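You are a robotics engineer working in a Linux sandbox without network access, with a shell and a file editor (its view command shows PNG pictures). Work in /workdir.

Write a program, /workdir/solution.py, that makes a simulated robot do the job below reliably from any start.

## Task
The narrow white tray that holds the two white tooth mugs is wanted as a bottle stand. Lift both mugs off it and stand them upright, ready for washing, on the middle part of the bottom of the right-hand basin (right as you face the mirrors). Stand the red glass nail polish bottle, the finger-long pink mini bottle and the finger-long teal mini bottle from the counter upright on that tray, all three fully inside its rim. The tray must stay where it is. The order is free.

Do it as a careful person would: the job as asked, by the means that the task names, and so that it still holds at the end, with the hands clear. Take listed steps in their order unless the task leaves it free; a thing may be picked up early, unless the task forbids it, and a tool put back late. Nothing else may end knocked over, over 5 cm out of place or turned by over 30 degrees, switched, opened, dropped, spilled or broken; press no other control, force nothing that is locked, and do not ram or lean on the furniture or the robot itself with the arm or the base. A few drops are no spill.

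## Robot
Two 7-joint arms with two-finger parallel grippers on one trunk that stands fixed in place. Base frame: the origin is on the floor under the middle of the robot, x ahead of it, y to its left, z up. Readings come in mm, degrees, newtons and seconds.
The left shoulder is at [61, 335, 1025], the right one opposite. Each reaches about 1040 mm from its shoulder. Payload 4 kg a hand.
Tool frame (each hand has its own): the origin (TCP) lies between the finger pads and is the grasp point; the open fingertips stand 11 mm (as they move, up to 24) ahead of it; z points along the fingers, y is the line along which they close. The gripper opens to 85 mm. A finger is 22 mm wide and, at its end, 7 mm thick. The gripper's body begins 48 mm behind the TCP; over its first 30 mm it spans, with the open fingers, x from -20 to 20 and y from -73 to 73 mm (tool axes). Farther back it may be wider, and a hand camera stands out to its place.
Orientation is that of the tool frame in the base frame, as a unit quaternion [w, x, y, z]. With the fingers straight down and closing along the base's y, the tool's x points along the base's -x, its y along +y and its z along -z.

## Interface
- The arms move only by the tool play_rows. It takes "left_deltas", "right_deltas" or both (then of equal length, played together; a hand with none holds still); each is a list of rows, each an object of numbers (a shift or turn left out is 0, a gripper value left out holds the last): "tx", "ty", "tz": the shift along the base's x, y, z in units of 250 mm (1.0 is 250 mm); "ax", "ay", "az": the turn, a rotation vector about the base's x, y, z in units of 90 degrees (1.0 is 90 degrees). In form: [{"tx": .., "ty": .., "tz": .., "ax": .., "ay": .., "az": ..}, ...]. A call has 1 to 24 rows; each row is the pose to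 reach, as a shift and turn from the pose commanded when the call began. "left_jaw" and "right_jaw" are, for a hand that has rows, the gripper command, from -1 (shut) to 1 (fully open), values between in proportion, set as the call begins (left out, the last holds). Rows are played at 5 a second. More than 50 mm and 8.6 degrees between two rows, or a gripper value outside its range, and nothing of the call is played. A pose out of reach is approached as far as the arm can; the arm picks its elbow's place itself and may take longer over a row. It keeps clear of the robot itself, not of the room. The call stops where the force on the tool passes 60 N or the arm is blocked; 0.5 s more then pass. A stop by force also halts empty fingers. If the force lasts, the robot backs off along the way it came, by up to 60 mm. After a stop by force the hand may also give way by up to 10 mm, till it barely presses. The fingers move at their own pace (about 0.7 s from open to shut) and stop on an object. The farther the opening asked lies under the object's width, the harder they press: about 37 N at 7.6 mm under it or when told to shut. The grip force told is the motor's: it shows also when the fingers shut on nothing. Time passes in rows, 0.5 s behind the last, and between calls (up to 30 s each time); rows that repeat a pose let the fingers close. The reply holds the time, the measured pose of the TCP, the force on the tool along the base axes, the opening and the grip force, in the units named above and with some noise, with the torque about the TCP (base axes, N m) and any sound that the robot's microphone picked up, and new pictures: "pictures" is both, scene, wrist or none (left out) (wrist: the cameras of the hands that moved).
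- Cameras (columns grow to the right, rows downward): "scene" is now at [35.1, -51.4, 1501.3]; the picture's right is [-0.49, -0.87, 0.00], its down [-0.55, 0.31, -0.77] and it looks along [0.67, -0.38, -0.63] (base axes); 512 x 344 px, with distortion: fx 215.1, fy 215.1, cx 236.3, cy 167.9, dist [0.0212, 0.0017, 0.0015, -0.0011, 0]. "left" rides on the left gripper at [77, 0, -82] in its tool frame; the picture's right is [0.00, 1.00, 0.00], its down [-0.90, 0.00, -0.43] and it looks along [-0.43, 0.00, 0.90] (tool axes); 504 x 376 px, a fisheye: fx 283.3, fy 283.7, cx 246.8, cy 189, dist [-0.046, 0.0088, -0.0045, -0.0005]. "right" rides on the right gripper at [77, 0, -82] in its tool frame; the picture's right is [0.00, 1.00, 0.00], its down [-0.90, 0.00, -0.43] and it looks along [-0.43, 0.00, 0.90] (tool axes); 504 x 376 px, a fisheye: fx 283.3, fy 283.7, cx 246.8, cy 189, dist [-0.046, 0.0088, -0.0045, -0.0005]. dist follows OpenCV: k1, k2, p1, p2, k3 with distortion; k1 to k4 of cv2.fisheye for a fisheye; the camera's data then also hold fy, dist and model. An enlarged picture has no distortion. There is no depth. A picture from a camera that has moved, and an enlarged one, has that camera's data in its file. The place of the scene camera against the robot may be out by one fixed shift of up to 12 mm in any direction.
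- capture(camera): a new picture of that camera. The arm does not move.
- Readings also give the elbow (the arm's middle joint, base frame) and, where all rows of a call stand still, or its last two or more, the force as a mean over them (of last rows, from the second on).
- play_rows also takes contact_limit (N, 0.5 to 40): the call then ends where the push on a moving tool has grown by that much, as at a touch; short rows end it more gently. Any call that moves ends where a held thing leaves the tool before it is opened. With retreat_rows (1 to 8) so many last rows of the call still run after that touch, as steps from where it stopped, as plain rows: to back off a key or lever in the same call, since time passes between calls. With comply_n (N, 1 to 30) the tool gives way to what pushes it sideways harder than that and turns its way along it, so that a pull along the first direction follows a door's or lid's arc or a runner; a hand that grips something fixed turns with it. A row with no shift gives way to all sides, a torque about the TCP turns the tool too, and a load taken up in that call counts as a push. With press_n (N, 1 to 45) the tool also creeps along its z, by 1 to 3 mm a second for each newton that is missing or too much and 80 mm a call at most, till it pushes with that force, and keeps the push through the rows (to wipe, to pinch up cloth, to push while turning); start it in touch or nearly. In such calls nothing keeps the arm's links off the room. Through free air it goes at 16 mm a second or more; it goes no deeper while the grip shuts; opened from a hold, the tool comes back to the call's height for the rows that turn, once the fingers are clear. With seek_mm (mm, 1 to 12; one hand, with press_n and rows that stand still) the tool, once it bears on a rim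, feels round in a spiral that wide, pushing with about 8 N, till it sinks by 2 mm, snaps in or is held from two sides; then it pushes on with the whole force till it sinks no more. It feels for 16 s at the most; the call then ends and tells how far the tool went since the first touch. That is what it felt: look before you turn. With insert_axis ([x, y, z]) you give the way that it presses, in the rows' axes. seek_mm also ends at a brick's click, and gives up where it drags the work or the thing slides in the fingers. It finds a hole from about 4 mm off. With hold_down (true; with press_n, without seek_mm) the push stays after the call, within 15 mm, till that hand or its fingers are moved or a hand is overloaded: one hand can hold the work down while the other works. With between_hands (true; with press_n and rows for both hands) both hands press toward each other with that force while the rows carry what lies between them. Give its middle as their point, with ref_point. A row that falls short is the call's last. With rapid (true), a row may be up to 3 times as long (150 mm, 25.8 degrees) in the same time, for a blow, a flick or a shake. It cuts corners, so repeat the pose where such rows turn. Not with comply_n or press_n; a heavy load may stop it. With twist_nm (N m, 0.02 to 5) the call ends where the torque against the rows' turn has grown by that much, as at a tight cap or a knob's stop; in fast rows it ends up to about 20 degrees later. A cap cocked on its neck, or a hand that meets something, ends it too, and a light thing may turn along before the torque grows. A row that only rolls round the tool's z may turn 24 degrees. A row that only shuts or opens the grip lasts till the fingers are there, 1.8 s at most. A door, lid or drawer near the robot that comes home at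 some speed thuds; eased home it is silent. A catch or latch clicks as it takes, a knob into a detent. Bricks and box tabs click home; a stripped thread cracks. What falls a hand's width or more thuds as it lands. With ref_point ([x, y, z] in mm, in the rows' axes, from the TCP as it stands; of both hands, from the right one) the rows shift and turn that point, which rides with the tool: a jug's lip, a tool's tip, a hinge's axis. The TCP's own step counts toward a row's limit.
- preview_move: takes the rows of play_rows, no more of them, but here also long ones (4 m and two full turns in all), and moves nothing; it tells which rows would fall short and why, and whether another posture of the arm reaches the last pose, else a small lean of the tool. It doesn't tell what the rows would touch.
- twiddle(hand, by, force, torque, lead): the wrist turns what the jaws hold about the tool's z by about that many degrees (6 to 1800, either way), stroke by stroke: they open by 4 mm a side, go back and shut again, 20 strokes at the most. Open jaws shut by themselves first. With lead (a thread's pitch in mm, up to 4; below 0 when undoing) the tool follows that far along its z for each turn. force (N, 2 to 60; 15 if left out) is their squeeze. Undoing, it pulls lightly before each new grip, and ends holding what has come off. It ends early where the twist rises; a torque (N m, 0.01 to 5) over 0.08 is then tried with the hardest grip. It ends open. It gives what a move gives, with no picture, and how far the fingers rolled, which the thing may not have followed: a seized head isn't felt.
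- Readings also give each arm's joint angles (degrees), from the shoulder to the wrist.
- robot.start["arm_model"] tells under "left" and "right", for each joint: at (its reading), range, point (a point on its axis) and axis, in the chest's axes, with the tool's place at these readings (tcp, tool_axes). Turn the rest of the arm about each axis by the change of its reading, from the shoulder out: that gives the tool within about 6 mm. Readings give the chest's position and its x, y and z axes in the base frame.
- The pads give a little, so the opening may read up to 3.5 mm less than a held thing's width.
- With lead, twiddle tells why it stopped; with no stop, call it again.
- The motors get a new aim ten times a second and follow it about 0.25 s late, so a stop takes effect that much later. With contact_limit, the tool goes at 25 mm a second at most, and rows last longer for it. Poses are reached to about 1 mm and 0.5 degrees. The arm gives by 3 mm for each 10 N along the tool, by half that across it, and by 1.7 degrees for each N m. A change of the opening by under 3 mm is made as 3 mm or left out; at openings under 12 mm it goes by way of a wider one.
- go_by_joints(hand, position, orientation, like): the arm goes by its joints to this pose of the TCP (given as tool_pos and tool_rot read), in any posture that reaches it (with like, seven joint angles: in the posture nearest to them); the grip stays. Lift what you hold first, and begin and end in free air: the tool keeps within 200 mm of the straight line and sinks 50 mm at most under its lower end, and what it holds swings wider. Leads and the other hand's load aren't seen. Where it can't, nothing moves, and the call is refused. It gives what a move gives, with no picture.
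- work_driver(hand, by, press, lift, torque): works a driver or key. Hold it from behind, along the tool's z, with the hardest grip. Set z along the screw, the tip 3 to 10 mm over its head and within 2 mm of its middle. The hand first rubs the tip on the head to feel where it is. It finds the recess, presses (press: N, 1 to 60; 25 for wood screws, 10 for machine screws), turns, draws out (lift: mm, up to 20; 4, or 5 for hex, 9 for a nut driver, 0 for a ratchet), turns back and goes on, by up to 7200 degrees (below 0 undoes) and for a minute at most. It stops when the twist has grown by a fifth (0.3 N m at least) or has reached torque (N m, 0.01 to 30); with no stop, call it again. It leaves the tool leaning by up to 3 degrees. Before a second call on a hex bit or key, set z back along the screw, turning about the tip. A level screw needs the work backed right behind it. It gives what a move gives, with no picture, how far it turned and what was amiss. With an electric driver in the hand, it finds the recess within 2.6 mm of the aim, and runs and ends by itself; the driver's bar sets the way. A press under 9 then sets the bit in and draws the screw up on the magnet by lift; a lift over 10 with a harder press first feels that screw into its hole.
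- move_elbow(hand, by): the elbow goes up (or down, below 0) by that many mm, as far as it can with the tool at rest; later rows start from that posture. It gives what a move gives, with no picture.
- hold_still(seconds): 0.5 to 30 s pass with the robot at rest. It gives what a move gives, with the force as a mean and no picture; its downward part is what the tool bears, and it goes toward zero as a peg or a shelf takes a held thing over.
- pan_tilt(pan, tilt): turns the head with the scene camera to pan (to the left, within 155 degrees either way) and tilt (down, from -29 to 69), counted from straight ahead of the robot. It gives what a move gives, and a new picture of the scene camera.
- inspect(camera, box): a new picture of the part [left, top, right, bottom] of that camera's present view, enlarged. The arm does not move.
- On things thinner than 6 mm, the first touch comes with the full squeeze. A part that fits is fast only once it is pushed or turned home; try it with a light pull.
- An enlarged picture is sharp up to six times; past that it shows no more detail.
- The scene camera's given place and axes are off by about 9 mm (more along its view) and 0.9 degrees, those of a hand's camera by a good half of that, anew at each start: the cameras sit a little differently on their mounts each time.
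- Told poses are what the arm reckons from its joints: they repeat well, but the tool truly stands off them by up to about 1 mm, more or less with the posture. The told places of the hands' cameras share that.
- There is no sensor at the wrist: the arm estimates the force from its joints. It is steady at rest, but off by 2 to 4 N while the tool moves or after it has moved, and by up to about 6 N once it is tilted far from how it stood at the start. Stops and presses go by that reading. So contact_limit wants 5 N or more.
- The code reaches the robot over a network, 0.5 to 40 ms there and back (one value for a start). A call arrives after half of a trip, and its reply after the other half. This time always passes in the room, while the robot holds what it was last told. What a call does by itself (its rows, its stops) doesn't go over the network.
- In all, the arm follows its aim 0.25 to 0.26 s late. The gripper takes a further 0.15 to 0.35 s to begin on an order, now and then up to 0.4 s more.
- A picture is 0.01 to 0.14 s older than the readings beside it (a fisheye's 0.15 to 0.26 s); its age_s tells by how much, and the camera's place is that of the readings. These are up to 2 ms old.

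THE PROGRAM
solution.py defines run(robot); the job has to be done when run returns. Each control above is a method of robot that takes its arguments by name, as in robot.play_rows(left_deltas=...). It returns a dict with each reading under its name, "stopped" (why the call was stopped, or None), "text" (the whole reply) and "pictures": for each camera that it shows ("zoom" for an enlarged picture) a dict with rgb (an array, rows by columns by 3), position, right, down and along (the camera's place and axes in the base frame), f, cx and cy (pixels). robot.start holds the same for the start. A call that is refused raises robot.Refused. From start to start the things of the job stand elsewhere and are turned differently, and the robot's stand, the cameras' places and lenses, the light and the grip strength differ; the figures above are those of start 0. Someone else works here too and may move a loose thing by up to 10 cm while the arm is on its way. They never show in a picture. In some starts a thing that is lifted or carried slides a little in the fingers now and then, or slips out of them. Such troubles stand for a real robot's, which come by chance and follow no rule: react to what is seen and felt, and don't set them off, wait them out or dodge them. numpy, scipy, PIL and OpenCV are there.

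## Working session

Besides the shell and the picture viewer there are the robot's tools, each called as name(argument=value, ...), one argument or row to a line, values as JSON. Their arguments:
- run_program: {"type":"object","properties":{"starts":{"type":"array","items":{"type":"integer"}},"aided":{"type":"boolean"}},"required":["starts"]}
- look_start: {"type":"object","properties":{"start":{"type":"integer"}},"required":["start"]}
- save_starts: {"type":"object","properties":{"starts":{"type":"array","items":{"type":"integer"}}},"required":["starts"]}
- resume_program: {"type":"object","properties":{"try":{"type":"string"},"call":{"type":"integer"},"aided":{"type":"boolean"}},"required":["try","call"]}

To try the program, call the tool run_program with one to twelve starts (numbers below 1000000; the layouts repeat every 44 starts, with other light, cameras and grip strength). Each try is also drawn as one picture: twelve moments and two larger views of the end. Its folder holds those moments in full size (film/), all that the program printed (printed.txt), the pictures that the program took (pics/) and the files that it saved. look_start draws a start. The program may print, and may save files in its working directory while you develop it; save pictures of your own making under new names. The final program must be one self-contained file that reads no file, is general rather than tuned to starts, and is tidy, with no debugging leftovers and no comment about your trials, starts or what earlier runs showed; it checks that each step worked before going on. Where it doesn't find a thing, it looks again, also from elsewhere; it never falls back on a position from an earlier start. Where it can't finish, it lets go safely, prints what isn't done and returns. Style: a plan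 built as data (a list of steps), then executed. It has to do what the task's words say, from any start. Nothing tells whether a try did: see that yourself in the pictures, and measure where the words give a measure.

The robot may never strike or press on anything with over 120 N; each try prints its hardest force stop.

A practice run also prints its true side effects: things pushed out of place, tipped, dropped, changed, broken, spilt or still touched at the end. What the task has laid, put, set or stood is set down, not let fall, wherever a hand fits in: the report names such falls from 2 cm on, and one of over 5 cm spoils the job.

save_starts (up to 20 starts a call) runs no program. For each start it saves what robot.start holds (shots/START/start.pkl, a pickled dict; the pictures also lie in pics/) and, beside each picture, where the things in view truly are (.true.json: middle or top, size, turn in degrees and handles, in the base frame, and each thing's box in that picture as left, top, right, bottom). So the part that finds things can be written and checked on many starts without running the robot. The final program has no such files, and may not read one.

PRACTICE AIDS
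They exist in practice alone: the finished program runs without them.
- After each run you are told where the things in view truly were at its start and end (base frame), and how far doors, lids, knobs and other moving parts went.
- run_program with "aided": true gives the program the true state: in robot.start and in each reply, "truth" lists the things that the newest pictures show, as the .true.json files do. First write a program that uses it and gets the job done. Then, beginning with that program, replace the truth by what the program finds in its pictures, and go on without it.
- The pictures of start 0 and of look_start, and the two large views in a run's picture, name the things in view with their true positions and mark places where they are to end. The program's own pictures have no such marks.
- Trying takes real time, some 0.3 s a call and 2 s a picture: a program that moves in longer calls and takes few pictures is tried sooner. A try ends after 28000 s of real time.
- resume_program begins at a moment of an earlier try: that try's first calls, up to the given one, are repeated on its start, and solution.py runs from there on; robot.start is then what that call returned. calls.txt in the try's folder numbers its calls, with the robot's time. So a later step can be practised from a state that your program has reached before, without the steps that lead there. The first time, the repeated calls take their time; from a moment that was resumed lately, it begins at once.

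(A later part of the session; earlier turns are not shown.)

View /workdir/runs/043_start2150/film.png

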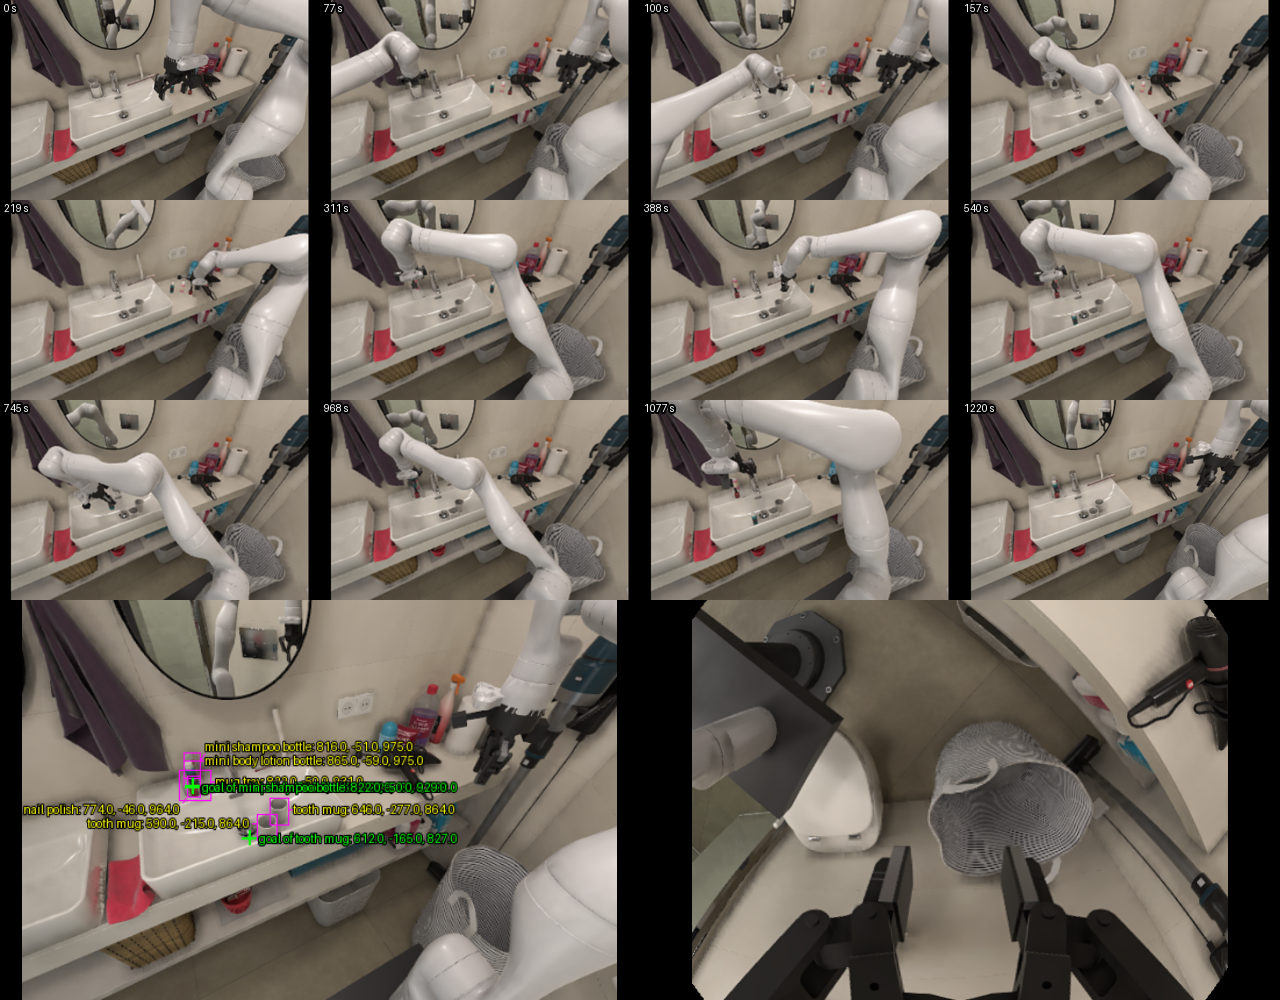

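```bash
cd /workdir && cat src/k_job.py
```

```text
# ---------------------------------------------------------------- doing the job

@dataclass(frozen=True)
class Sight:
    """A look by a hand camera at a point, from a distance, at a slant from the vertical and toward a heading."""
    point: tuple
    distance: float
    slant: float
    heading: float
    areas: tuple = ()

    def stops(self, linkage):
        stops = []
        for off_slant, off_heading, over in itertools.product((0, -10, 10), (0, -20, 20), (False, True)):
            slant, heading = self.slant + off_slant, self.heading + off_heading
            turn = tool_turn(heading, slant + 15, 180) if over else tool_turn(heading, slant - 15)
            eye = self.point - self.distance * tool_turn(heading, slant)[:, 2]
            extra = abs(off_slant) / 10 + abs(off_heading) / 20
            stops += [replace(stop, strain=stop.strain + extra)
                      for stop in stops_at(linkage, [Pose(eye - turn @ [77, 0, -82], turn)], ELBOW_SWINGS[::2])]
        return stops


BASIN_SIGHT = Sight((110, 20, 900), 470, 42, 0, (LEDGE, BOTTOM))
SIGHTS = (
    BASIN_SIGHT,
    Sight((50, -450, 830), 400, 32, 15, (COUNTER,)),
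    Sight((130, 90, 900), 400, 42, 42, (LEDGE, BOTTOM)),
    Sight((80, -450, 830), 380, 40, -25, (COUNTER,)),
    Sight((130, 40, 900), 420, 42, -42, (LEDGE, BOTTOM)),
    Sight((60, -430, 830), 380, 35, 55, (COUNTER,)),
    Sight((10, 0, 850), 400, 12, 0, (BOTTOM,)),
)
CAREFUL_PUSH, LIGHT_TOUCH = 14.0, 6.0                      # N


class Job:
    """The robot at work. Each kind of step of the plan is a method of the same name."""

    def __init__(self, robot):
        self.rig = Rig(robot)
        self.hands = {side: Hand(self.rig, side) for side in ("left", "right")}
        self.scene = Scene()
        self.tray_range = np.inf                           # from how far away the tray was measured

    @property
    def linkages(self):
        return [hand.linkage for hand in self.hands.values()]

    def other(self, hand):
        return next(each for each in self.hands.values() if each is not hand)

    # ---- getting about

    def in_the_open(self, hand, stops):
        return Router(hand.linkage, self.scene, hand_balls(FULL_OPENING), []).in_the_open(stops)

    def stops_aside(self, hand, angles):
        """Stops at these angles outward from the shoulder."""
        linkage = hand.linkage
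        poses = [Pose(linkage.mount.place + about_z(heading) @ [380, 0, 125], tool_turn(heading + spin, 0))
                 for heading in linkage.outward * np.array(angles) for spin in (0, 90, 180, 270)]
        return self.in_the_open(hand, stops_at(linkage, poses, ELBOW_SWINGS[::2]))

    def park(self, hand):
        if not hand.parked:
            stops = self.stops_aside(hand, (50, 65, 80)) or self.stops_aside(hand, (20, 35))
            hand.travel(stops, self.scene, self.other(hand))
            hand.parked = True

    def manages(self, hand, goals):
        """Go to one of these stops, with the other hand out of the way; returns whether there was a way."""
        try:
            self.park(self.other(hand))
            hand.travel(goals, self.scene, self.other(hand))
        except NoWay:
            return False
        return True

    def go_to_see(self, sight):
        """Bring a hand's camera to a sight; a hand that is at work already is asked first."""
        options = []
        for hand in self.hands.values():
            if stops := self.in_the_open(hand, sight.stops(hand.linkage)):
                effort = min(stop.strain for stop in stops) + hand.pose.gap(stops[0].pose)[0] / 400
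                options.append((effort + 2 * hand.parked, hand.side, stops))
        for _, side, stops in sorted(options):
            if self.manages(hand := self.hands[side], stops):
                if hand.width < FULL_OPENING - 2:
                    hand.set_opening(FULL_OPENING)
                hand.settle()
                return hand
        return None

    # ---- looking

    def find_basin(self):
        """Fit the furniture to what all cameras show, then measure the basin from close by, till the two agree."""
        pictures = [self.rig.readings["pictures"][camera] for camera in ("scene", *self.hands)]
        pan, tilt = self.rig.readings["head pan, tilt"]
        for heading, more_pan in ((0, 0), (25, 30), (-25, -30), (0, 60), (25, -60), (-25, 0)):
            self.rig.room = find_vanity(pictures)
            if hand := self.go_to_see(replace(BASIN_SIGHT, heading=heading)):
                for each in self.hands.values():
                    pictures.append(each.capture())
                    each.calibrate(pictures[-1])
                correction, quality = refit_basin(hand.look())
                if quality > 0.7 and (self.rig.room @ correction).gap(find_vanity(pictures))[0] < 60:
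                    self.rig.room = self.rig.room @ correction
                    return
            pictures.insert(0, self.rig.call("pan_tilt", pan=pan + more_pan, tilt=tilt - 8)["pictures"]["scene"])
        raise Trouble("the basin was not found")

    def look_closely(self, name, pose):
        """A thing's pose as seen from close by, or None if it isn't about there."""
        scene, shape = self.scene.moved(name, pose), SHAPES[name]
        for heading, slant in ((30, 32), (-35, 40), (0, 52)):
            if hand := self.go_to_see(Sight(tuple(pose.apply(UP * shape.height / 2)), 270, slant, heading)):
                find = find_near(hand.look(box_round(pose, shape, 35)), scene, name, 16.0)
                if find.score > (1.2 if shape is MUG else 1.0):
                    return find.pose
                if find.in_sight > 0.8:
                    break
        return None

    def note(self, seen, name, pose):
        if pose is not None and is_vacant(seen, SHAPES[name], pose.apply(UP * SHAPES[name].height / 2)[None, :2])[0]:
            seen.things[name] = self.scene.things[name] = pose

    def search(self, views, names, seen, lying):
        """Add to seen whichever of these things show in these views; doubtful ones get a closer look."""
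        for name in filter(self.scene.things.__contains__, names):
            place = self.scene.things[name].place
            finds = [find_near(view, self.scene, name) for tile, view in views if tile.holds(place)]
            if finds and (find := max(finds, key=lambda find: find.score)).score > 1:
                self.note(seen, name, find.pose)
        for name in [name for name in names if name not in seen.things]:
            finds = [find for tile, view in views for find in find_in(view, seen, SHAPES[name], tile, lying)
                     if find.score > 1]
            for find in sorted(finds, key=lambda find: -find.score - 0.3 * upright(find.pose))[:4]:
                if name not in seen.things and is_vacant(seen, find.shape, find.middle[None, :2])[0]:
                    self.note(seen, name, find.pose if find.beyond_doubt else self.look_closely(name, find.pose))

    def expected(self, name, area):
        alike = [pose for other, pose in self.scene.things.items() if SHAPES[other] is SHAPES[name]]
        return any(area.holds(pose.place) for pose in alike) if alike else area is (LEDGE if name in MUGS else COUNTER)

    def look_over(self, sight, seen, thorough):
        """Look for what is missing from seen: only where it is expected, or else everywhere and lying too."""
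        wanted = {area: [name for name in SHAPES if name not in seen.things and (thorough or self.expected(name, area))]
                  for area in sight.areas}
        areas = [area for area in sight.areas if wanted[area] or (area is LEDGE and self.scene.tray is None)]
        if areas and (hand := self.go_to_see(sight)):
            views = [(tile, hand.look(tile.corners(seen))) for area in areas for tile in area.tiles()]
            self.search(views, [name for name in SHAPES if any(name in wanted[area] for area in areas)], seen, thorough)
            if self.scene.tray is None:
                self.scene.tray = seen.tray = search_tray([each for each in views if each[0] in LEDGE.tiles()], seen)

    def survey(self):
        """Find all things anew, from more sides and in more places as long as one is missing."""
        seen = replace(self.scene, things={})
        for sight in SIGHTS[:2]:
            self.look_over(sight, seen, thorough=False)
        for name in [name for name in self.scene.things if name not in seen.things]:
            self.note(seen, name, self.look_closely(name, self.scene.things[name]))
        self.scene.things = dict(seen.things)
        for sight in SIGHTS:
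            self.look_over(sight, seen, thorough=True)
        if self.scene.tray is not None and any(name in BOTTLES for name in self.things_at_tray()):
            self.look_at_tray()

    def plan(self):
        """The steps that are left. If none seems possible, look from close by, then pass the furniture closer."""
        self.scene.slack = 0.0
        steps = make_plan(self.linkages, self.scene)
        left = [name for name in self.scene.things if not in_place(self.scene, name)]
        for slack in (0.0, 2.5, 5.0):
            if left and not steps:
                for name in left:
                    if pose := self.look_closely(name, self.scene.things[name]):
                        self.scene.things[name] = pose
                self.scene.slack, self.scene.impasses = slack, []
                steps = make_plan(self.linkages, self.scene)
        return steps

    def confirm(self, hand, name):
        """Check that a thing is about where it should be, unless it is hidden, and note its exact pose."""
        hand.settle()
        known = self.scene.things[name]
        find = find_near(hand.look(box_round(known, SHAPES[name], 30)), self.scene, name)
        if find.score > (1.1 if find.hidden else 0.7 if find.pose.gap(known)[0] < 4 else 0.9):
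            self.scene.things[name] = find.pose
        elif not find.hidden:
            raise Trouble(f"the {name} isn't where it was expected")

    def check_around(self, hand, place):
        """Check on the things round a place; returns whether one of them stands otherwise than was thought."""
        names = [name for name, pose in self.scene.things.items() if 10 < np.linalg.norm(pose.place - place) < 170]
        scene = self.scene.moved(hand.load.name, hand.pose @ hand.load.grip.held) if hand.load else self.scene
        view, changed = names and hand.look(), False
        for name in names:
            find = find_near(view, scene, name, 16.0)
            if find.score < 0.5 and find.in_sight > 0.75:
                raise Trouble(f"the {name} has been moved")
            if find.beyond_doubt and not find.hidden and find.pose.gap(scene.things[name])[0] > 7:
                self.scene.things[name], changed = find.pose, True
        return changed

    def things_at_tray(self):
        return [name for name, pose in self.scene.things.items() if tray_margin(self.scene.tray, pose.place) > -30]

    def look_at_tray(self, _step=None):
        """Measure the tray and what stands on it. Unless it has moved, its closest measurement holds."""
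        scene, known, names = self.scene, self.scene.tray, self.things_at_tray()
        near = np.arange(-20, 21, 2.5)
        guesses = np.r_[known.place[:2], azimuth(known.turn[:, 0])] + grid(near, near, np.arange(-24, 25, 4))
        for distance, heading in itertools.product((290,) if names else (195, 240, 290), (0, 35, -35)):
            if not (hand := self.go_to_see(Sight(tuple(known.place), distance, 38, heading))):
                continue
            view = hand.look(known.apply(grid([-95, 95], [-60, 60], [0, 70])))
            finds = {name: find for name in names if (find := find_near(view, scene, name, 16.0)).score > 0.85}
            scene.things.update({name: find.pose for name, find in finds.items()})
            tray, quality = find_tray(view, scene, guesses)
            if quality < 0.35:
                continue
            if distance > self.tray_range and np.less(known.gap(tray), (9, 4)).all():
                scene.things.update({name: find.pose.shifted(known.place - tray.place) for name, find in finds.items()})
            else:
                scene.tray, self.tray_range = tray, distance
            return
        scene.tray, self.tray_range = None, np.inf
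        raise Trouble("the tray isn't where it was expected")

    # ---- taking

    def go_to_take(self, name, spot):
        """Go to where the best of the ways to bring a thing to a spot begins; returns its first visit."""
        tried = []
        for _, take, leave in itertools.islice(ways_to_bring(self.linkages, self.scene, name, spot), 150):
            hand, postures = self.hands[take.side], np.array([take.exit.angles, leave.entries[0].angles])
            if len(tried) > 15 or any(joint_distance(postures, others).max() < 0.6 for others in tried):
                continue
            tried.append(postures)
            balls = loaded_balls(SHAPES[name], take.grip)
            router = Router(hand.linkage, self.scene.moved(name), balls, [], take.grip.held)
            if router.route(take.exit, leave.entries) and self.manages(hand, take.entries):
                return take
        self.scene.impasses.append((self.scene.things[name].place, spot.place))
        raise Trouble(f"no hand can bring the {name} to its place")

    def approach(self, name, visit):
        """Bring the open fingers round a thing, looking on the way; returns False if it stands too far off for that."""
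        hand, planned = self.hands[visit.side], self.scene.things[name]
        hand.set_opening(visit.grip.opening(taking=True))
        if self.check_around(hand, planned.place):
            return False
        for leg in (visit.empty_way[0], 0 * UP):
            self.confirm(hand, name)
            moved = self.scene.things[name].place - planned.place
            if np.linalg.norm(moved) > 7:
                return False
            hand.way_out.insert(0, hand.pose)
            hand.go(visit.tool.shifted(moved + leg), contact_limit=CAREFUL_PUSH)
        return True

    def take(self, step):
        name = step.name
        for again in range(4):
            visit = self.go_to_take(name, step.target(self.scene))
            self.scene.failures.append(visit.tool)
            if self.approach(name, visit):
                break
            if not again:
                self.scene.failures.pop()
        else:
            raise Trouble(f"the {name} can't be got at")
        hand, grip = self.hands[visit.side], visit.grip
        hand.set_opening(0)
        off = hand.pose.inverse().apply(self.scene.things[name].place) - grip.held.place
        grip = replace(grip, held=grip.held.shifted(off * [1, 0, 1]))
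        if abs(hand.width + 1.5 - grip.width) > 4 + 0.1 * grip.width or hand.width < 0.3 * grip.width:
            hand.set_opening(grip.opening(taking=True))
            raise Trouble(f"the fingers did not shut on the {name}")
        self.scene.failures.pop()
        self.scene = self.scene.moved(name)
        hand.take_up(name, grip)
        self.lift_out(hand, visit.loaded_way)

    def lift_out(self, hand, way):
        """Lift the load and bring it into free air; if it has sunk in the fingers, go higher where there is room."""
        hand.way_out = [hand.pose.shifted(shift) for shift in way]
        hand.glide(hand.way_out[0])
        hand.follow_load()
        sunk = hand.load.origin.place[2] + LIFT - (hand.pose @ hand.load.grip.held).place[2]
        for more in np.arange(sunk, 6, -4):
            higher = hand.pose.shifted(more * UP)
            places = np.linspace(higher.place, hand.way_out[1].place, 8)
            if np.isfinite(self.scene.risk(hand_balls(hand.width), places, higher.turn)).all():
                hand.way_out[0] = higher
                break
        else:
            hand.way_out.pop(0)
        hand.back_out()

    # ---- leaving

    def site_for(self, hand, spot):
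        return Site([hand.linkage], self.scene, hand.load.name, spot, [hand.load.grip], taking=False)

    def carry(self, hand, spot):
        """Go to where the best way to leave the load on a spot begins; returns that visit."""
        for visit in self.site_for(hand, spot).options_from(hand.angles):
            if self.manages(hand, visit.entries):
                return visit
        raise Trouble(f"the {hand.load.name} can't be set down there as it is held")

    def go_to_leave(self, hand, spot):
        """Bring the load just over a spot, anew if it slides much; returns the visit and the pose it is to rest in."""
        hand.follow_load()
        for tries_left in (3, 2, 1, 0):
            visit = self.carry(hand, spot)
            resting = visit.tool @ visit.grip.held
            if (hand.follow_load() or self.check_around(hand, spot.place)) and tries_left:
                continue
            for leg in (visit.loaded_way[0], LIFT * UP):
                hand.way_out.insert(0, hand.pose)
                hand.go((resting @ hand.load.grip.held.inverse()).shifted(leg), contact_limit=CAREFUL_PUSH)
            if not (hand.follow_load() and tries_left):
                break
        return visit, resting

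    def put_down(self, hand, spot, most_early=LIFT):
        """Lower the load till it is felt to stand, no more than so many mm early; then let go and look."""
        visit, resting = self.go_to_leave(hand, spot)
        name, grip = hand.load.name, hand.load.grip
        tool = resting @ grip.held.inverse()
        hand.way_out.insert(0, tool.shifted(LIFT * UP))
        hand.go(tool.shifted(LIFT * UP), contact_limit=CAREFUL_PUSH)
        for depth in (7, 16):
            if hand.glide(tool.shifted(-depth * UP), stride=2.5, contact_limit=LIGHT_TOUCH):
                break
        early = hand.pose.place[2] - tool.place[2]
        if early > most_early:
            raise Trouble(f"the {name} met something {early:.0f} mm above its place")
        hand.load, self.scene = None, self.scene.moved(name, spot)
        hand.way_out = [hand.pose.shifted(shift) for shift in visit.empty_way]
        hand.set_opening(grip.opening(taking=False))
        hand.back_out()
        self.confirm(hand, name)

    def leave(self, step):
        hand = next(hand for hand in self.hands.values() if hand.load)
        try:
            self.put_down(hand, step.target(self.scene), 6.5 if step.on_tray else LIFT)
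        except Snagged:
            origin, tool = hand.load.origin, hand.load.origin @ hand.load.grip.held.inverse()
            self.put_down(hand, origin)
            self.scene.failures.append(tool)
            raise

    def resting_places(self, hand):
        """While a hand has a load, the spots where that can be set down as it is held; the last ones lean a little."""
        spots = RELAY_SPOTS + MUG_SPOTS + [hand.load.origin]
        leans = [Pose(4 * UP, from_vector(12 * axis)) for axis in about_z([0, 90, 180, 270])[..., 0]]
        for spot in spots + [spot @ lean for spot in spots for lean in leans]:
            if hand.load and is_free(self.scene, hand.load.name, spot):
                if np.isfinite(self.site_for(hand, spot).least_cost()):
                    yield spot

    def empty_the_hands(self):
        """Set down whatever is held, at worst right where the hand is, and get the hands into free air."""
        for hand in self.hands.values():
            attempt(hand.back_out)
            for spot in itertools.islice(self.resting_places(hand), 12) if hand.load else ():
                attempt(self.put_down, hand, spot)
                attempt(hand.back_out)
            if hand.load:
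                attempt(hand.lower_and_let_go)


def attempt(action, *arguments):
    """Do something and tell what got in the way; returns whether nothing did."""
    try:
        action(*arguments)
        return True
    except Trouble as trouble:
        print(trouble)
        return False


def run(robot):
    job = Job(robot)
    if attempt(job.find_basin):
        for _ in range(12):
            if attempt(job.survey):
                plan = job.plan()
                if not plan:
                    break
                for step in plan:
                    if not attempt(getattr(job, step.action), step):
                        break
            job.empty_the_hands()
        for hand in job.hands.values():
            attempt(job.park, hand)
    undone = [name for name in SHAPES if not in_place(job.scene, name)]
    print("Not in place: " + ", ".join(undone) if undone else "Everything is in place.")
```

```bash
cd /workdir && ls runs/043_start2150/film; ls runs/043_start2150/pics | wc -l; ls runs/043_start2150/pics | grep png | sed -n 1,400p | tr '\n' ' ' | cut -c1-3500; awk '{print $1,$2,$4}' runs/043_start2150/calls.txt | sed -n 170,330p | tr '\n' ';'; cat dbg.py; cat contacts.py | head -60
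```

```text
00_0s.png
01_77s.png
02_100s.png
03_157s.png
04_219s.png
05_311s.png
06_388s.png
07_540s.png
08_745s.png
09_968s.png
10_1077s.png
11_1220s.png
548
000_left.png 000_right.png 000_scene.png 005_left.png 006_right.png 007_right.png 011_zoom.png 012_zoom.png 013_zoom.png 017_zoom.png 022_zoom.png 023_zoom.png 024_zoom.png 025_zoom.png 032_left.png 034_zoom.png 038_zoom.png 043_zoom.png 046_zoom.png 050_zoom.png 055_zoom.png 060_zoom.png 069_zoom.png 078_zoom.png 082_zoom.png 086_zoom.png 090_zoom.png 093_zoom.png 098_zoom.png 099_right.png 104_zoom.png 113_zoom.png 119_zoom.png 123_right.png 126_zoom.png 129_zoom.png 133_zoom.png 142_zoom.png 143_zoom.png 147_zoom.png 148_zoom.png 149_zoom.png 150_zoom.png 155_zoom.png 159_right.png 162_zoom.png 165_zoom.png 169_zoom.png 172_zoom.png 176_zoom.png 180_zoom.png 185_zoom.png 193_zoom.png 198_zoom.png 203_right.png 205_zoom.png 208_zoom.png 212_zoom.png 215_zoom.png 219_zoom.png 223_zoom.png 224_right.png 228_zoom.png 237_zoom.png 241_zoom.png 247_zoom.png 250_zoom.png 254_zoom.png 258_zoom.png 261_zoom.png 265_zoom.png 266_right.png 271_zoom.png 275_zoom.png 276_right.png 280_zoom.png 288_zoom.png 293_zoom.png 294_zoom.png 295_zoom.png 296_zoom.png 297_zoom.png 300_zoom.png 303_zoom.png 306_right.png 308_zoom.png 311_zoom.png 316_zoom.png 319_zoom.png 322_zoom.png 325_zoom.png 326_right.png 331_zoom.png 335_zoom.png 336_right.png 340_zoom.png 348_zoom.png 352_zoom.png 353_zoom.png 354_zoom.png 355_zoom.png 356_zoom.png 360_zoom.png 363_zoom.png 366_right.png 368_zoom.png 371_zoom.png 375_zoom.png 378_zoom.png 382_zoom.png 385_zoom.png 386_right.png 391_zoom.png 394_zoom.png 395_right.png 399_zoom.png 408_zoom.png 412_zoom.png 413_zoom.png 414_zoom.png 415_zoom.png 416_zoom.png 419_zoom.png 422_zoom.png 425_right.png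 427_zoom.png 431_zoom.png 435_zoom.png 438_zoom.png 441_zoom.png 444_zoom.png 445_right.png 450_zoom.png 453_zoom.png 454_right.png 459_zoom.png 467_zoom.png 471_zoom.png 472_zoom.png 473_zoom.png 474_zoom.png 475_zoom.png 478_zoom.png 481_zoom.png 485_right.png 487_zoom.png 490_zoom.png 494_zoom.png 497_zoom.png 500_zoom.png 503_zoom.png 504_right.png 509_zoom.png 513_zoom.png 514_right.png 518_zoom.png 526_zoom.png 530_zoom.png 531_zoom.png 532_zoom.png 533_zoom.png 534_zoom.png 537_zoom.png 540_zoom.png 544_right.png 546_zoom.png 549_zoom.png 553_zoom.png 556_zoom.png 559_zoom.png 562_zoom.png 563_right.png 568_zoom.png 571_zoom.png 572_right.png 577_zoom.png 585_zoom.png 589_zoom.png 590_zoom.png 591_zoom.png 592_zoom.png 593_zoom.png 596_zoom.png 599_zoom.png 602_right.png 604_zoom.png 607_zoom.png 612_zoom.png 615_zoom.png 618_zoom.png 621_zoom.png 622_right.png 627_zoom.png 630_zoom.png 631_right.png 635_zoom.png 644_zoom.png 648_zoom.png 649_zoom.png 650_zoom.png 651_zoom.png 652_zoom.png 655_zoom.png 658_zoom.png 661_right.png 663_zoom.png 666_zoom.png 670_zoom.png 673_zoom.png 676_zoom.png 679_zoom.png 680_right.png 686_zoom.png 689_zoom.png 690_right.png 694_zoom.png 702_zoom.png 706_zoom.png 707_zoom.png 708_zoom.png 709_zoom.png 710_zoom.png 713_zoom.png 716_zoom.png 719_right.png 721_zoom.png 725_zoom.png 729_zoom.png 732_zoom.png 735_zoom.png 738_zoom.png 739_right.png 744_zoom.png 747_zoom.png 748_right.png 752_zoom.png 760_zoom.png 765_zoom.png 766_zoom.png 767_zoom.png 768_zoom.png 769_zoom.png 772_zoom.png 775_zoom.png 778_right.png 780_zoom.png 783_zoom.png 787_zoom.png 790_zoom.png 793_zoom.png 796_zoom.png 797_right.png 802_zoom.png 805_zoom.png 806_right.png 811_zoom.png 819_zoom.png 823_zoom.png 824_zoom.png 825_zoom.png 826_zoom.png 827_zoom.png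 830_zoom.png 833_zoom.png 836_right.png 838_zoom.png 841
170 311.0 inspect;171 320.7 go_by_joints;172 325.3 go_by_joints;173 327.4 play_rows;174 327.4 capture;175 328.9 hold_still;176 328.9 inspect;177 333.4 play_rows;178 334.4 hold_still;179 334.5 inspect;180 337.8 play_rows;181 339.7 play_rows;182 340.8 hold_still;183 340.8 inspect;184 342.0 play_rows;185 343.1 hold_still;186 343.1 inspect;187 344.5 play_rows;188 345.5 hold_still;189 345.5 inspect;190 349.7 go_by_joints;191 352.0 go_by_joints;192 353.0 hold_still;193 353.1 inspect;194 353.3 capture;195 359.1 play_rows;196 359.9 play_rows;197 360.9 hold_still;198 360.9 inspect;199 361.9 play_rows;200 365.0 play_rows;201 366.6 hold_still;202 368.3 play_rows;203 369.4 play_rows;204 370.6 play_rows;205 371.6 hold_still;206 371.6 inspect;207 375.7 go_by_joints;208 377.9 play_rows;209 378.9 hold_still;210 378.9 inspect;211 388.2 go_by_joints;212 393.5 go_by_joints;213 395.4 play_rows;214 396.4 hold_still;215 396.5 inspect;216 399.9 play_rows;217 400.9 hold_still;218 401.0 inspect;219 404.4 play_rows;220 406.4 play_rows;221 407.4 hold_still;222 407.4 inspect;223 408.9 play_rows;224 409.9 hold_still;225 409.9 inspect;226 411.3 play_rows;227 412.4 hold_still;228 412.4 inspect;229 415.2 go_by_joints;230 418.1 go_by_joints;231 419.1 hold_still;232 419.2 inspect;233 419.4 capture;234 424.2 play_rows;235 425.8 hold_still;236 427.1 play_rows;237 428.2 hold_still;238 428.2 inspect;239 432.8 go_by_joints;240 433.9 hold_still;241 433.9 inspect;242 434.2 capture;243 437.7 play_rows;244 439.7 play_rows;245 440.8 hold_still;246 440.8 inspect;247 441.8 play_rows;248 444.9 play_rows;249 446.5 hold_still;250 448.2 play_rows;251 449.3 play_rows;252 450.5 play_rows;253 451.5 hold_still;254 451.5 inspect;255 455.0 go_by_joints;256 457.2 play_rows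;257 458.2 hold_still;258 458.2 inspect;259 458.3 inspect;260 458.3 inspect;261 458.4 inspect;262 458.4 inspect;263 462.1 go_by_joints;264 463.1 hold_still;265 463.2 inspect;266 465.8 play_rows;267 466.8 hold_still;268 466.8 inspect;269 472.1 go_by_joints;270 474.0 play_rows;271 474.1 capture;272 475.3 hold_still;273 475.3 inspect;274 478.8 play_rows;275 479.8 hold_still;276 479.9 inspect;277 483.3 play_rows;278 485.2 play_rows;279 486.2 hold_still;280 486.3 inspect;281 487.6 play_rows;282 488.7 hold_still;283 488.7 inspect;284 490.1 play_rows;285 491.1 hold_still;286 491.1 inspect;287 496.0 go_by_joints;288 497.0 hold_still;289 497.1 inspect;290 497.3 capture;291 502.0 play_rows;292 503.5 hold_still;293 504.8 play_rows;294 505.9 hold_still;295 505.9 inspect;296 510.7 go_by_joints;297 511.8 hold_still;298 511.8 inspect;299 512.1 capture;300 515.6 play_rows;301 517.7 play_rows;302 518.7 hold_still;303 518.7 inspect;304 519.7 play_rows;305 522.8 play_rows;306 524.4 hold_still;307 526.1 play_rows;308 527.2 play_rows;309 528.4 play_rows;310 529.4 hold_still;311 529.4 inspect;312 533.0 go_by_joints;313 534.9 play_rows;314 536.0 hold_still;315 536.0 inspect;316 536.0 inspect;317 536.1 inspect;318 536.1 inspect;319 536.2 inspect;320 540.1 go_by_joints;321 541.1 hold_still;322 541.1 inspect;323 543.7 play_rows;324 544.8 hold_still;325 544.8 inspect;326 550.0 go_by_joints;327 552.0 play_rows;328 552.0 capture;329 553.2 hold_still;330 553.3 inspect;

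# ======================================================================== development harness
import pickle, time, traceback
np.set_printoptions(precision=1, suppress=True, linewidth=170)
_LOG, _T0, _REC, _DRAW, _TRUTH, _G = [], time.time(), [], [], [], globals()
_print = print
def wrap(degrees, period=360.0): return (degrees + period / 2) % period - period / 2
def log(*a):
    _LOG.append(f"[{len(_REC)}] " + " ".join(f"{x:.2f}" if isinstance(x, float) else str(x) for x in a))
    if _G.get("_ECHO"): _print(_LOG[-1])
def print(*a):
    log("PRINT", *a); _print(f"[{len(_REC)}]", *a)

class _Recorder:
    def __init__(s, robot): s.r, s.start, s.Refused = robot, robot.start, robot.Refused
    def __getattr__(s, name):
        def f(**k):
            try: reply = getattr(s.r, name)(**k)
            except s.r.Refused as e:
                _REC.append((name, k, str(e))); log("REFUSED", name, str(e)); raise
            _REC.append((name, k, reply))
            if reply.get("stopped"): log("STOPPED", name, reply["stopped"][:110])
            if reply.get("pictures") and "truth" in reply:
                t = reply["truth"]; _TRUTH[:] = t["things"] if isinstance(t, dict) else t
            for line in reply["text"].splitlines():
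                if "sound" in line.lower() or "heard" in line.lower(): log("SOUND", line[:120])
            return reply
        return f

def _wrap(owner, name, after):
    inner = owner[name] if isinstance(owner, dict) else getattr(owner, name)
    def outer(*a, **k):
        t = time.time(); r = inner(*a, **k); after(r, time.time() - t, *a, **k); return r
    if isinstance(owner, dict): owner[name] = outer
    else: setattr(owner, name, outer)

_TRUE_NAME = {"first mug": "tooth mug", "second mug": "tooth mug", "nail polish": "nail polish", "pink mini bottle": "mini body lotion bottle", "teal mini bottle": "mini shampoo bottle", "tray": "mug tray"}
def _true(name, middle):
    found = [(_JOB.rig.room.inverse().apply(t["centre"]), t) for t in _TRUTH if t["name"] == _TRUE_NAME[name] and "centre" in t]
    return min(found, key=lambda f: np.linalg.norm(f[0] - middle)) if found else (None, None)
def _err(name, middle):
    p, t = _true(name, middle)
    return "" if t is None else f"ERR {middle - p} tilt{t.get('tilt')}"
def _desc(v):
    z, x = v.tool.turn[:, 2], v.tool.turn[:, 0]
    return f"{v.side} sur{v.grip.surcharge:.0f} t{polar(-z):.0f}{'u' if x[2] <= 0 else 'o'} h{azimuth(z) if polar(-z) > 1 else azimuth(-x):.0f} c{v.cost:.1f} at{v.tool.place} empty{v.empty_way.ravel().round().astype(int).tolist()} loaded{v.loaded_way.ravel().round().astype(int).tolist()}"
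def _mark(view, find, tag):
    if _G.get("_ECHO"): _DRAW.append((len(_REC), tag, view.picture, view.pose, view.free.copy(), find, list(_TRUTH), _JOB.rig.room))
def _name(shape): return next(n for n, s in SHAPES.items() if s is shape)
def _f(tag):
    def after(r, dt, view, *a, **k):
        if r.score > 0.6 or len(a[2]) == 400:
            log(tag, _name(r.shape), r.pose.place, f"e{r.edges:.2f} c{r.colours:.2f} s{r.score:.2f}", _err(_name(r.shape), r.pose.apply(UP * r.shape.height / 2)))
            _mark(view, r, tag)
    return after
for _n, _t in (("find_standing", "stand"), ("find_lying", "lie")): _wrap(_G, _n, _f(_t))
def _near(r, dt, view, scene, name, *a):
    k = _true(name, r.middle)[0]; far = k is not None and np.linalg.norm((k - r.middle)[:2]) > 3.5
    if r.in_sight < 0.6 or far: log(f"   in sight {r.in_sight:.2f} score {r.score:.2f} blended", _err(name, r.middle))
_wrap(_G, "find_near", _near)
def _tray(r, dt, view, *a):
    t = _true("tray", r[0].place)[1]
    log("tray", r[0].place, float(azimuth(r[0].turn[:, 0])), r[1], _err("tray", r[0].place + 2 * UP), "" if t is None else f"yaw {wrap(azimuth(_JOB.rig.room.turn @ r[0].turn[:, 0]) - t['yaw'] - 90, 180):.1f}")
    _mark(view, r[0], "tray")
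_wrap(_G, "find_tray", _tray)
def _follow(r, dt, s, view):
    hand = next(h for h in _JOB.hands.values() if h.load); half = UP * hand.load.shape.height / 2
    lost = r is None; r = r or s.held
    d = r @ s.held.inverse(); p, t = _true(hand.load.name, (hand.pose @ r).apply(half)); text = ""
    if t: text = f"TRUE shift {hand.pose.inverse().apply(p) - s.held.apply(half)} tilt {t.get('tilt')} (est {polar((hand.pose @ r).turn[:, 2]):.1f})"
    log("held", hand.load.name, "LOST" if lost else "", f"n{len(s.points)} shift {r.apply(half) - s.held.apply(half)} swivel {to_vector(d.turn)[1]:.1f} q0 0 w{hand.width}", text)
    _mark(view, (s.points, d), "held")
_wrap(Imprint, "follow", _follow)
def _imprint(r, dt, s, view, shape, held, tool):
    hand = next(h for h in _JOB.hands.values() if h.load); half = UP * shape.height / 2
    p, t = _true(hand.load.name, (hand.pose @ held).apply(half))
    log("imprint", len(s.points), "" if t is None else f"TRUE shift {hand.pose.inverse().apply(p) - held.apply(half)} tilt {t.get('tilt')}")
    _mark(view, (s.points, flat_pose(0, 0)), "held")
_wrap(Imprint, "__init__", _imprint)
_wrap(_G, "find_vanity", lambda r, dt, *a: log("vanity", r.place, float(azimuth(r.turn[:, 0]))))
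_wrap(_G, "refit_basin", lambda r, dt, view: (log("refit", r[0].place, float(azimuth(r[0].turn[:, 0])), r[1]), _mark(view, r[0], "basin")))
_wrap(_G, "camera_error", lambda r, dt, *a: log("camera", r.place))
_wrap(_G, "make_plan", lambda r, dt, *a: log("PLAN", f"{dt:.0f}s", [(s.name[:6], *s.spot.place[:2].round().tolist()) for s in r if s.action == "leave"]))
_wrap(Router, "route", lambda r, dt, s, *a: (r is None or dt > 1.5 or len(r) > 2) and log("route", s.linkage.side, f"{dt:.1f}s", r and [x.pose.place.round().tolist() for x in r]))
_wrap(Hand, "swing", lambda r, dt, s, stop, *a: np.abs(stop.angles - s.angles).max() > 12 and log("posture off", stop.angles.round(), s.angles.round()))
_wrap(Hand, "set_opening", lambda r, dt, s, w: w < 80 and log("opening", float(w), "->", s.width, "F", s.reading("ft_force"), s.pose.place))
_wrap(Hand, "glide", lambda r, dt, s, p, **k: (r or k.get("stride")) and log("glide", (r or "")[:25], s.pose.place - p.place, "F", s.reading("ft_force"), s.angles.round()))
_wrap(Job, "__init__", lambda r, dt, s, robot: _G.__setitem__("_JOB", s))
def _room(r, dt, s):
    t = [t for t in _TRUTH if t["name"] == "far basin"]
    log("room", s.rig.room.place, float(azimuth(s.rig.room.turn[:, 0])), f"TRUE at {s.rig.room.inverse().apply(t[0]['top'])} yaw {t[0]['yaw']}" if t else "")
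_wrap(Job, "find_basin", _room)
_wrap(Job, "survey", lambda r, dt, s: log("SURVEY", f"{dt:.0f}s", {n[:6]: p.place.round().tolist() + [round(polar(p.turn[:, 2]))] for n, p in s.scene.things.items()}))
_wrap(Job, "go_to_take", lambda r, dt, s, name, spot: log("TAKE", name, _desc(r)))
_wrap(Job, "go_to_leave", lambda r, dt, s, hand, spot: log("LEAVE", hand.load.name, spot.place, _desc(r[0])))
_SHAKE = False
if _SHAKE:                                                 # believe each thing elsewhere once, as if it had been moved since
    _take, _shaken = Job.take, set()
    def _shaken_take(s, step):
        pose, rng = s.scene.things[step.name], np.random.default_rng(len(_REC))
        if step.name not in _shaken and step.name in BOTTLES:
            _shaken.add(step.name)
            for _ in range(200):
                wrong = pose.shifted(about_z(rng.uniform(0, 360))[:, 0] * rng.choice([12, 25, 40, 60, 100]))
                if -75 < wrong.place[0] < 180 and -590 < wrong.place[1] < -320 and is_free(s.scene, step.name, wrong, 15) and np.isfinite(bringing_cost(s.linkages, s.scene.moved(step.name, wrong), step.name, step.target(s.scene))):
                    s.scene.things[step.name] = wrong; log("SHAKE", step.name, wrong.place - pose.place); break
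        return _take(s, step)
    Job.take = _shaken_take
_run = run
def _resumed(robot):
    if all(c in robot.start.get("pictures", {}) for c in ("left", "right", "scene")): return
    s = dict(robot.play_rows(left_deltas=[{"tz": 0.0}] * 5, right_deltas=[{"tz": 0.0}] * 5, left_jaw=1, right_jaw=1)); s.update(robot.hold_still(seconds=1))
    s["pictures"] = {c: robot.capture(camera=c)["pictures"][c] for c in ("left", "right", "scene")}
    return {**robot.start, **s}
def run(robot):
    recorder = _Recorder(robot); recorder.start = _resumed(robot) or robot.start
    try: _run(recorder)
    except Exception:
        if _G.get("_ECHO"): raise
        print(traceback.format_exc())
    if _G.get("_ECHO"): return
    _print(f"calls {len(_REC)} real {time.time() - _T0:.0f}s")
    open("log.txt", "w").write("\n".join(_LOG) + "\n")
    pickle.dump((recorder.start, _REC), open("rec.pkl", "wb"))
import pickle, numpy as np, glob, sys, re
import solution as S
np.set_printoptions(precision=0, suppress=True, linewidth=170)
def room_of(d):
    m=re.search(r"room \[ *(\S+) +(\S+) +\S+ *\] (\S+)", open(d+'/log.txt').read())
    return S.flat_pose(*map(float,m.groups()))
rows=[]
for pat in sys.argv[1:]:
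  for d in sorted(glob.glob(f'runs/{pat}_*')):
    try: s,rec=pickle.load(open(d+'/rec.pkl','rb')); room=room_of(d)
    except FileNotFoundError: continue
    inv=room.inverse(); ext=[]
    for i,(n,k,r) in enumerate(rec):
        if isinstance(r,str) or 'right_tool_pos' not in r: continue
        for side in ('left','right'):
            p,e=inv.apply(r[side+'_tool_pos']),inv.apply(r[side+'_elbow']); F=np.linalg.norm(r[side+'_ft_force'])
            ext.append((p[0]+p[1],e[0]+e[1],p[1],-p[1],e[1],-e[1],p[0],e[0]))
            off=np.linalg.norm(np.subtract(r[side+'_tool_pos'],k['position'])) if n=='go_by_joints' and k['hand']==side else 0
            if F>11 or off>6: print(d[5:],i+1,n,side,'F',round(F),'off',round(off),p,e)
    print('    ',d[5:],'robot',inv.place[:2],round(float(S.azimuth(inv.turn[:,0]))),'min tool u+v, elbow u+v, tool v,-v, elbow v,-v, u, u',np.min(ext,0))
```

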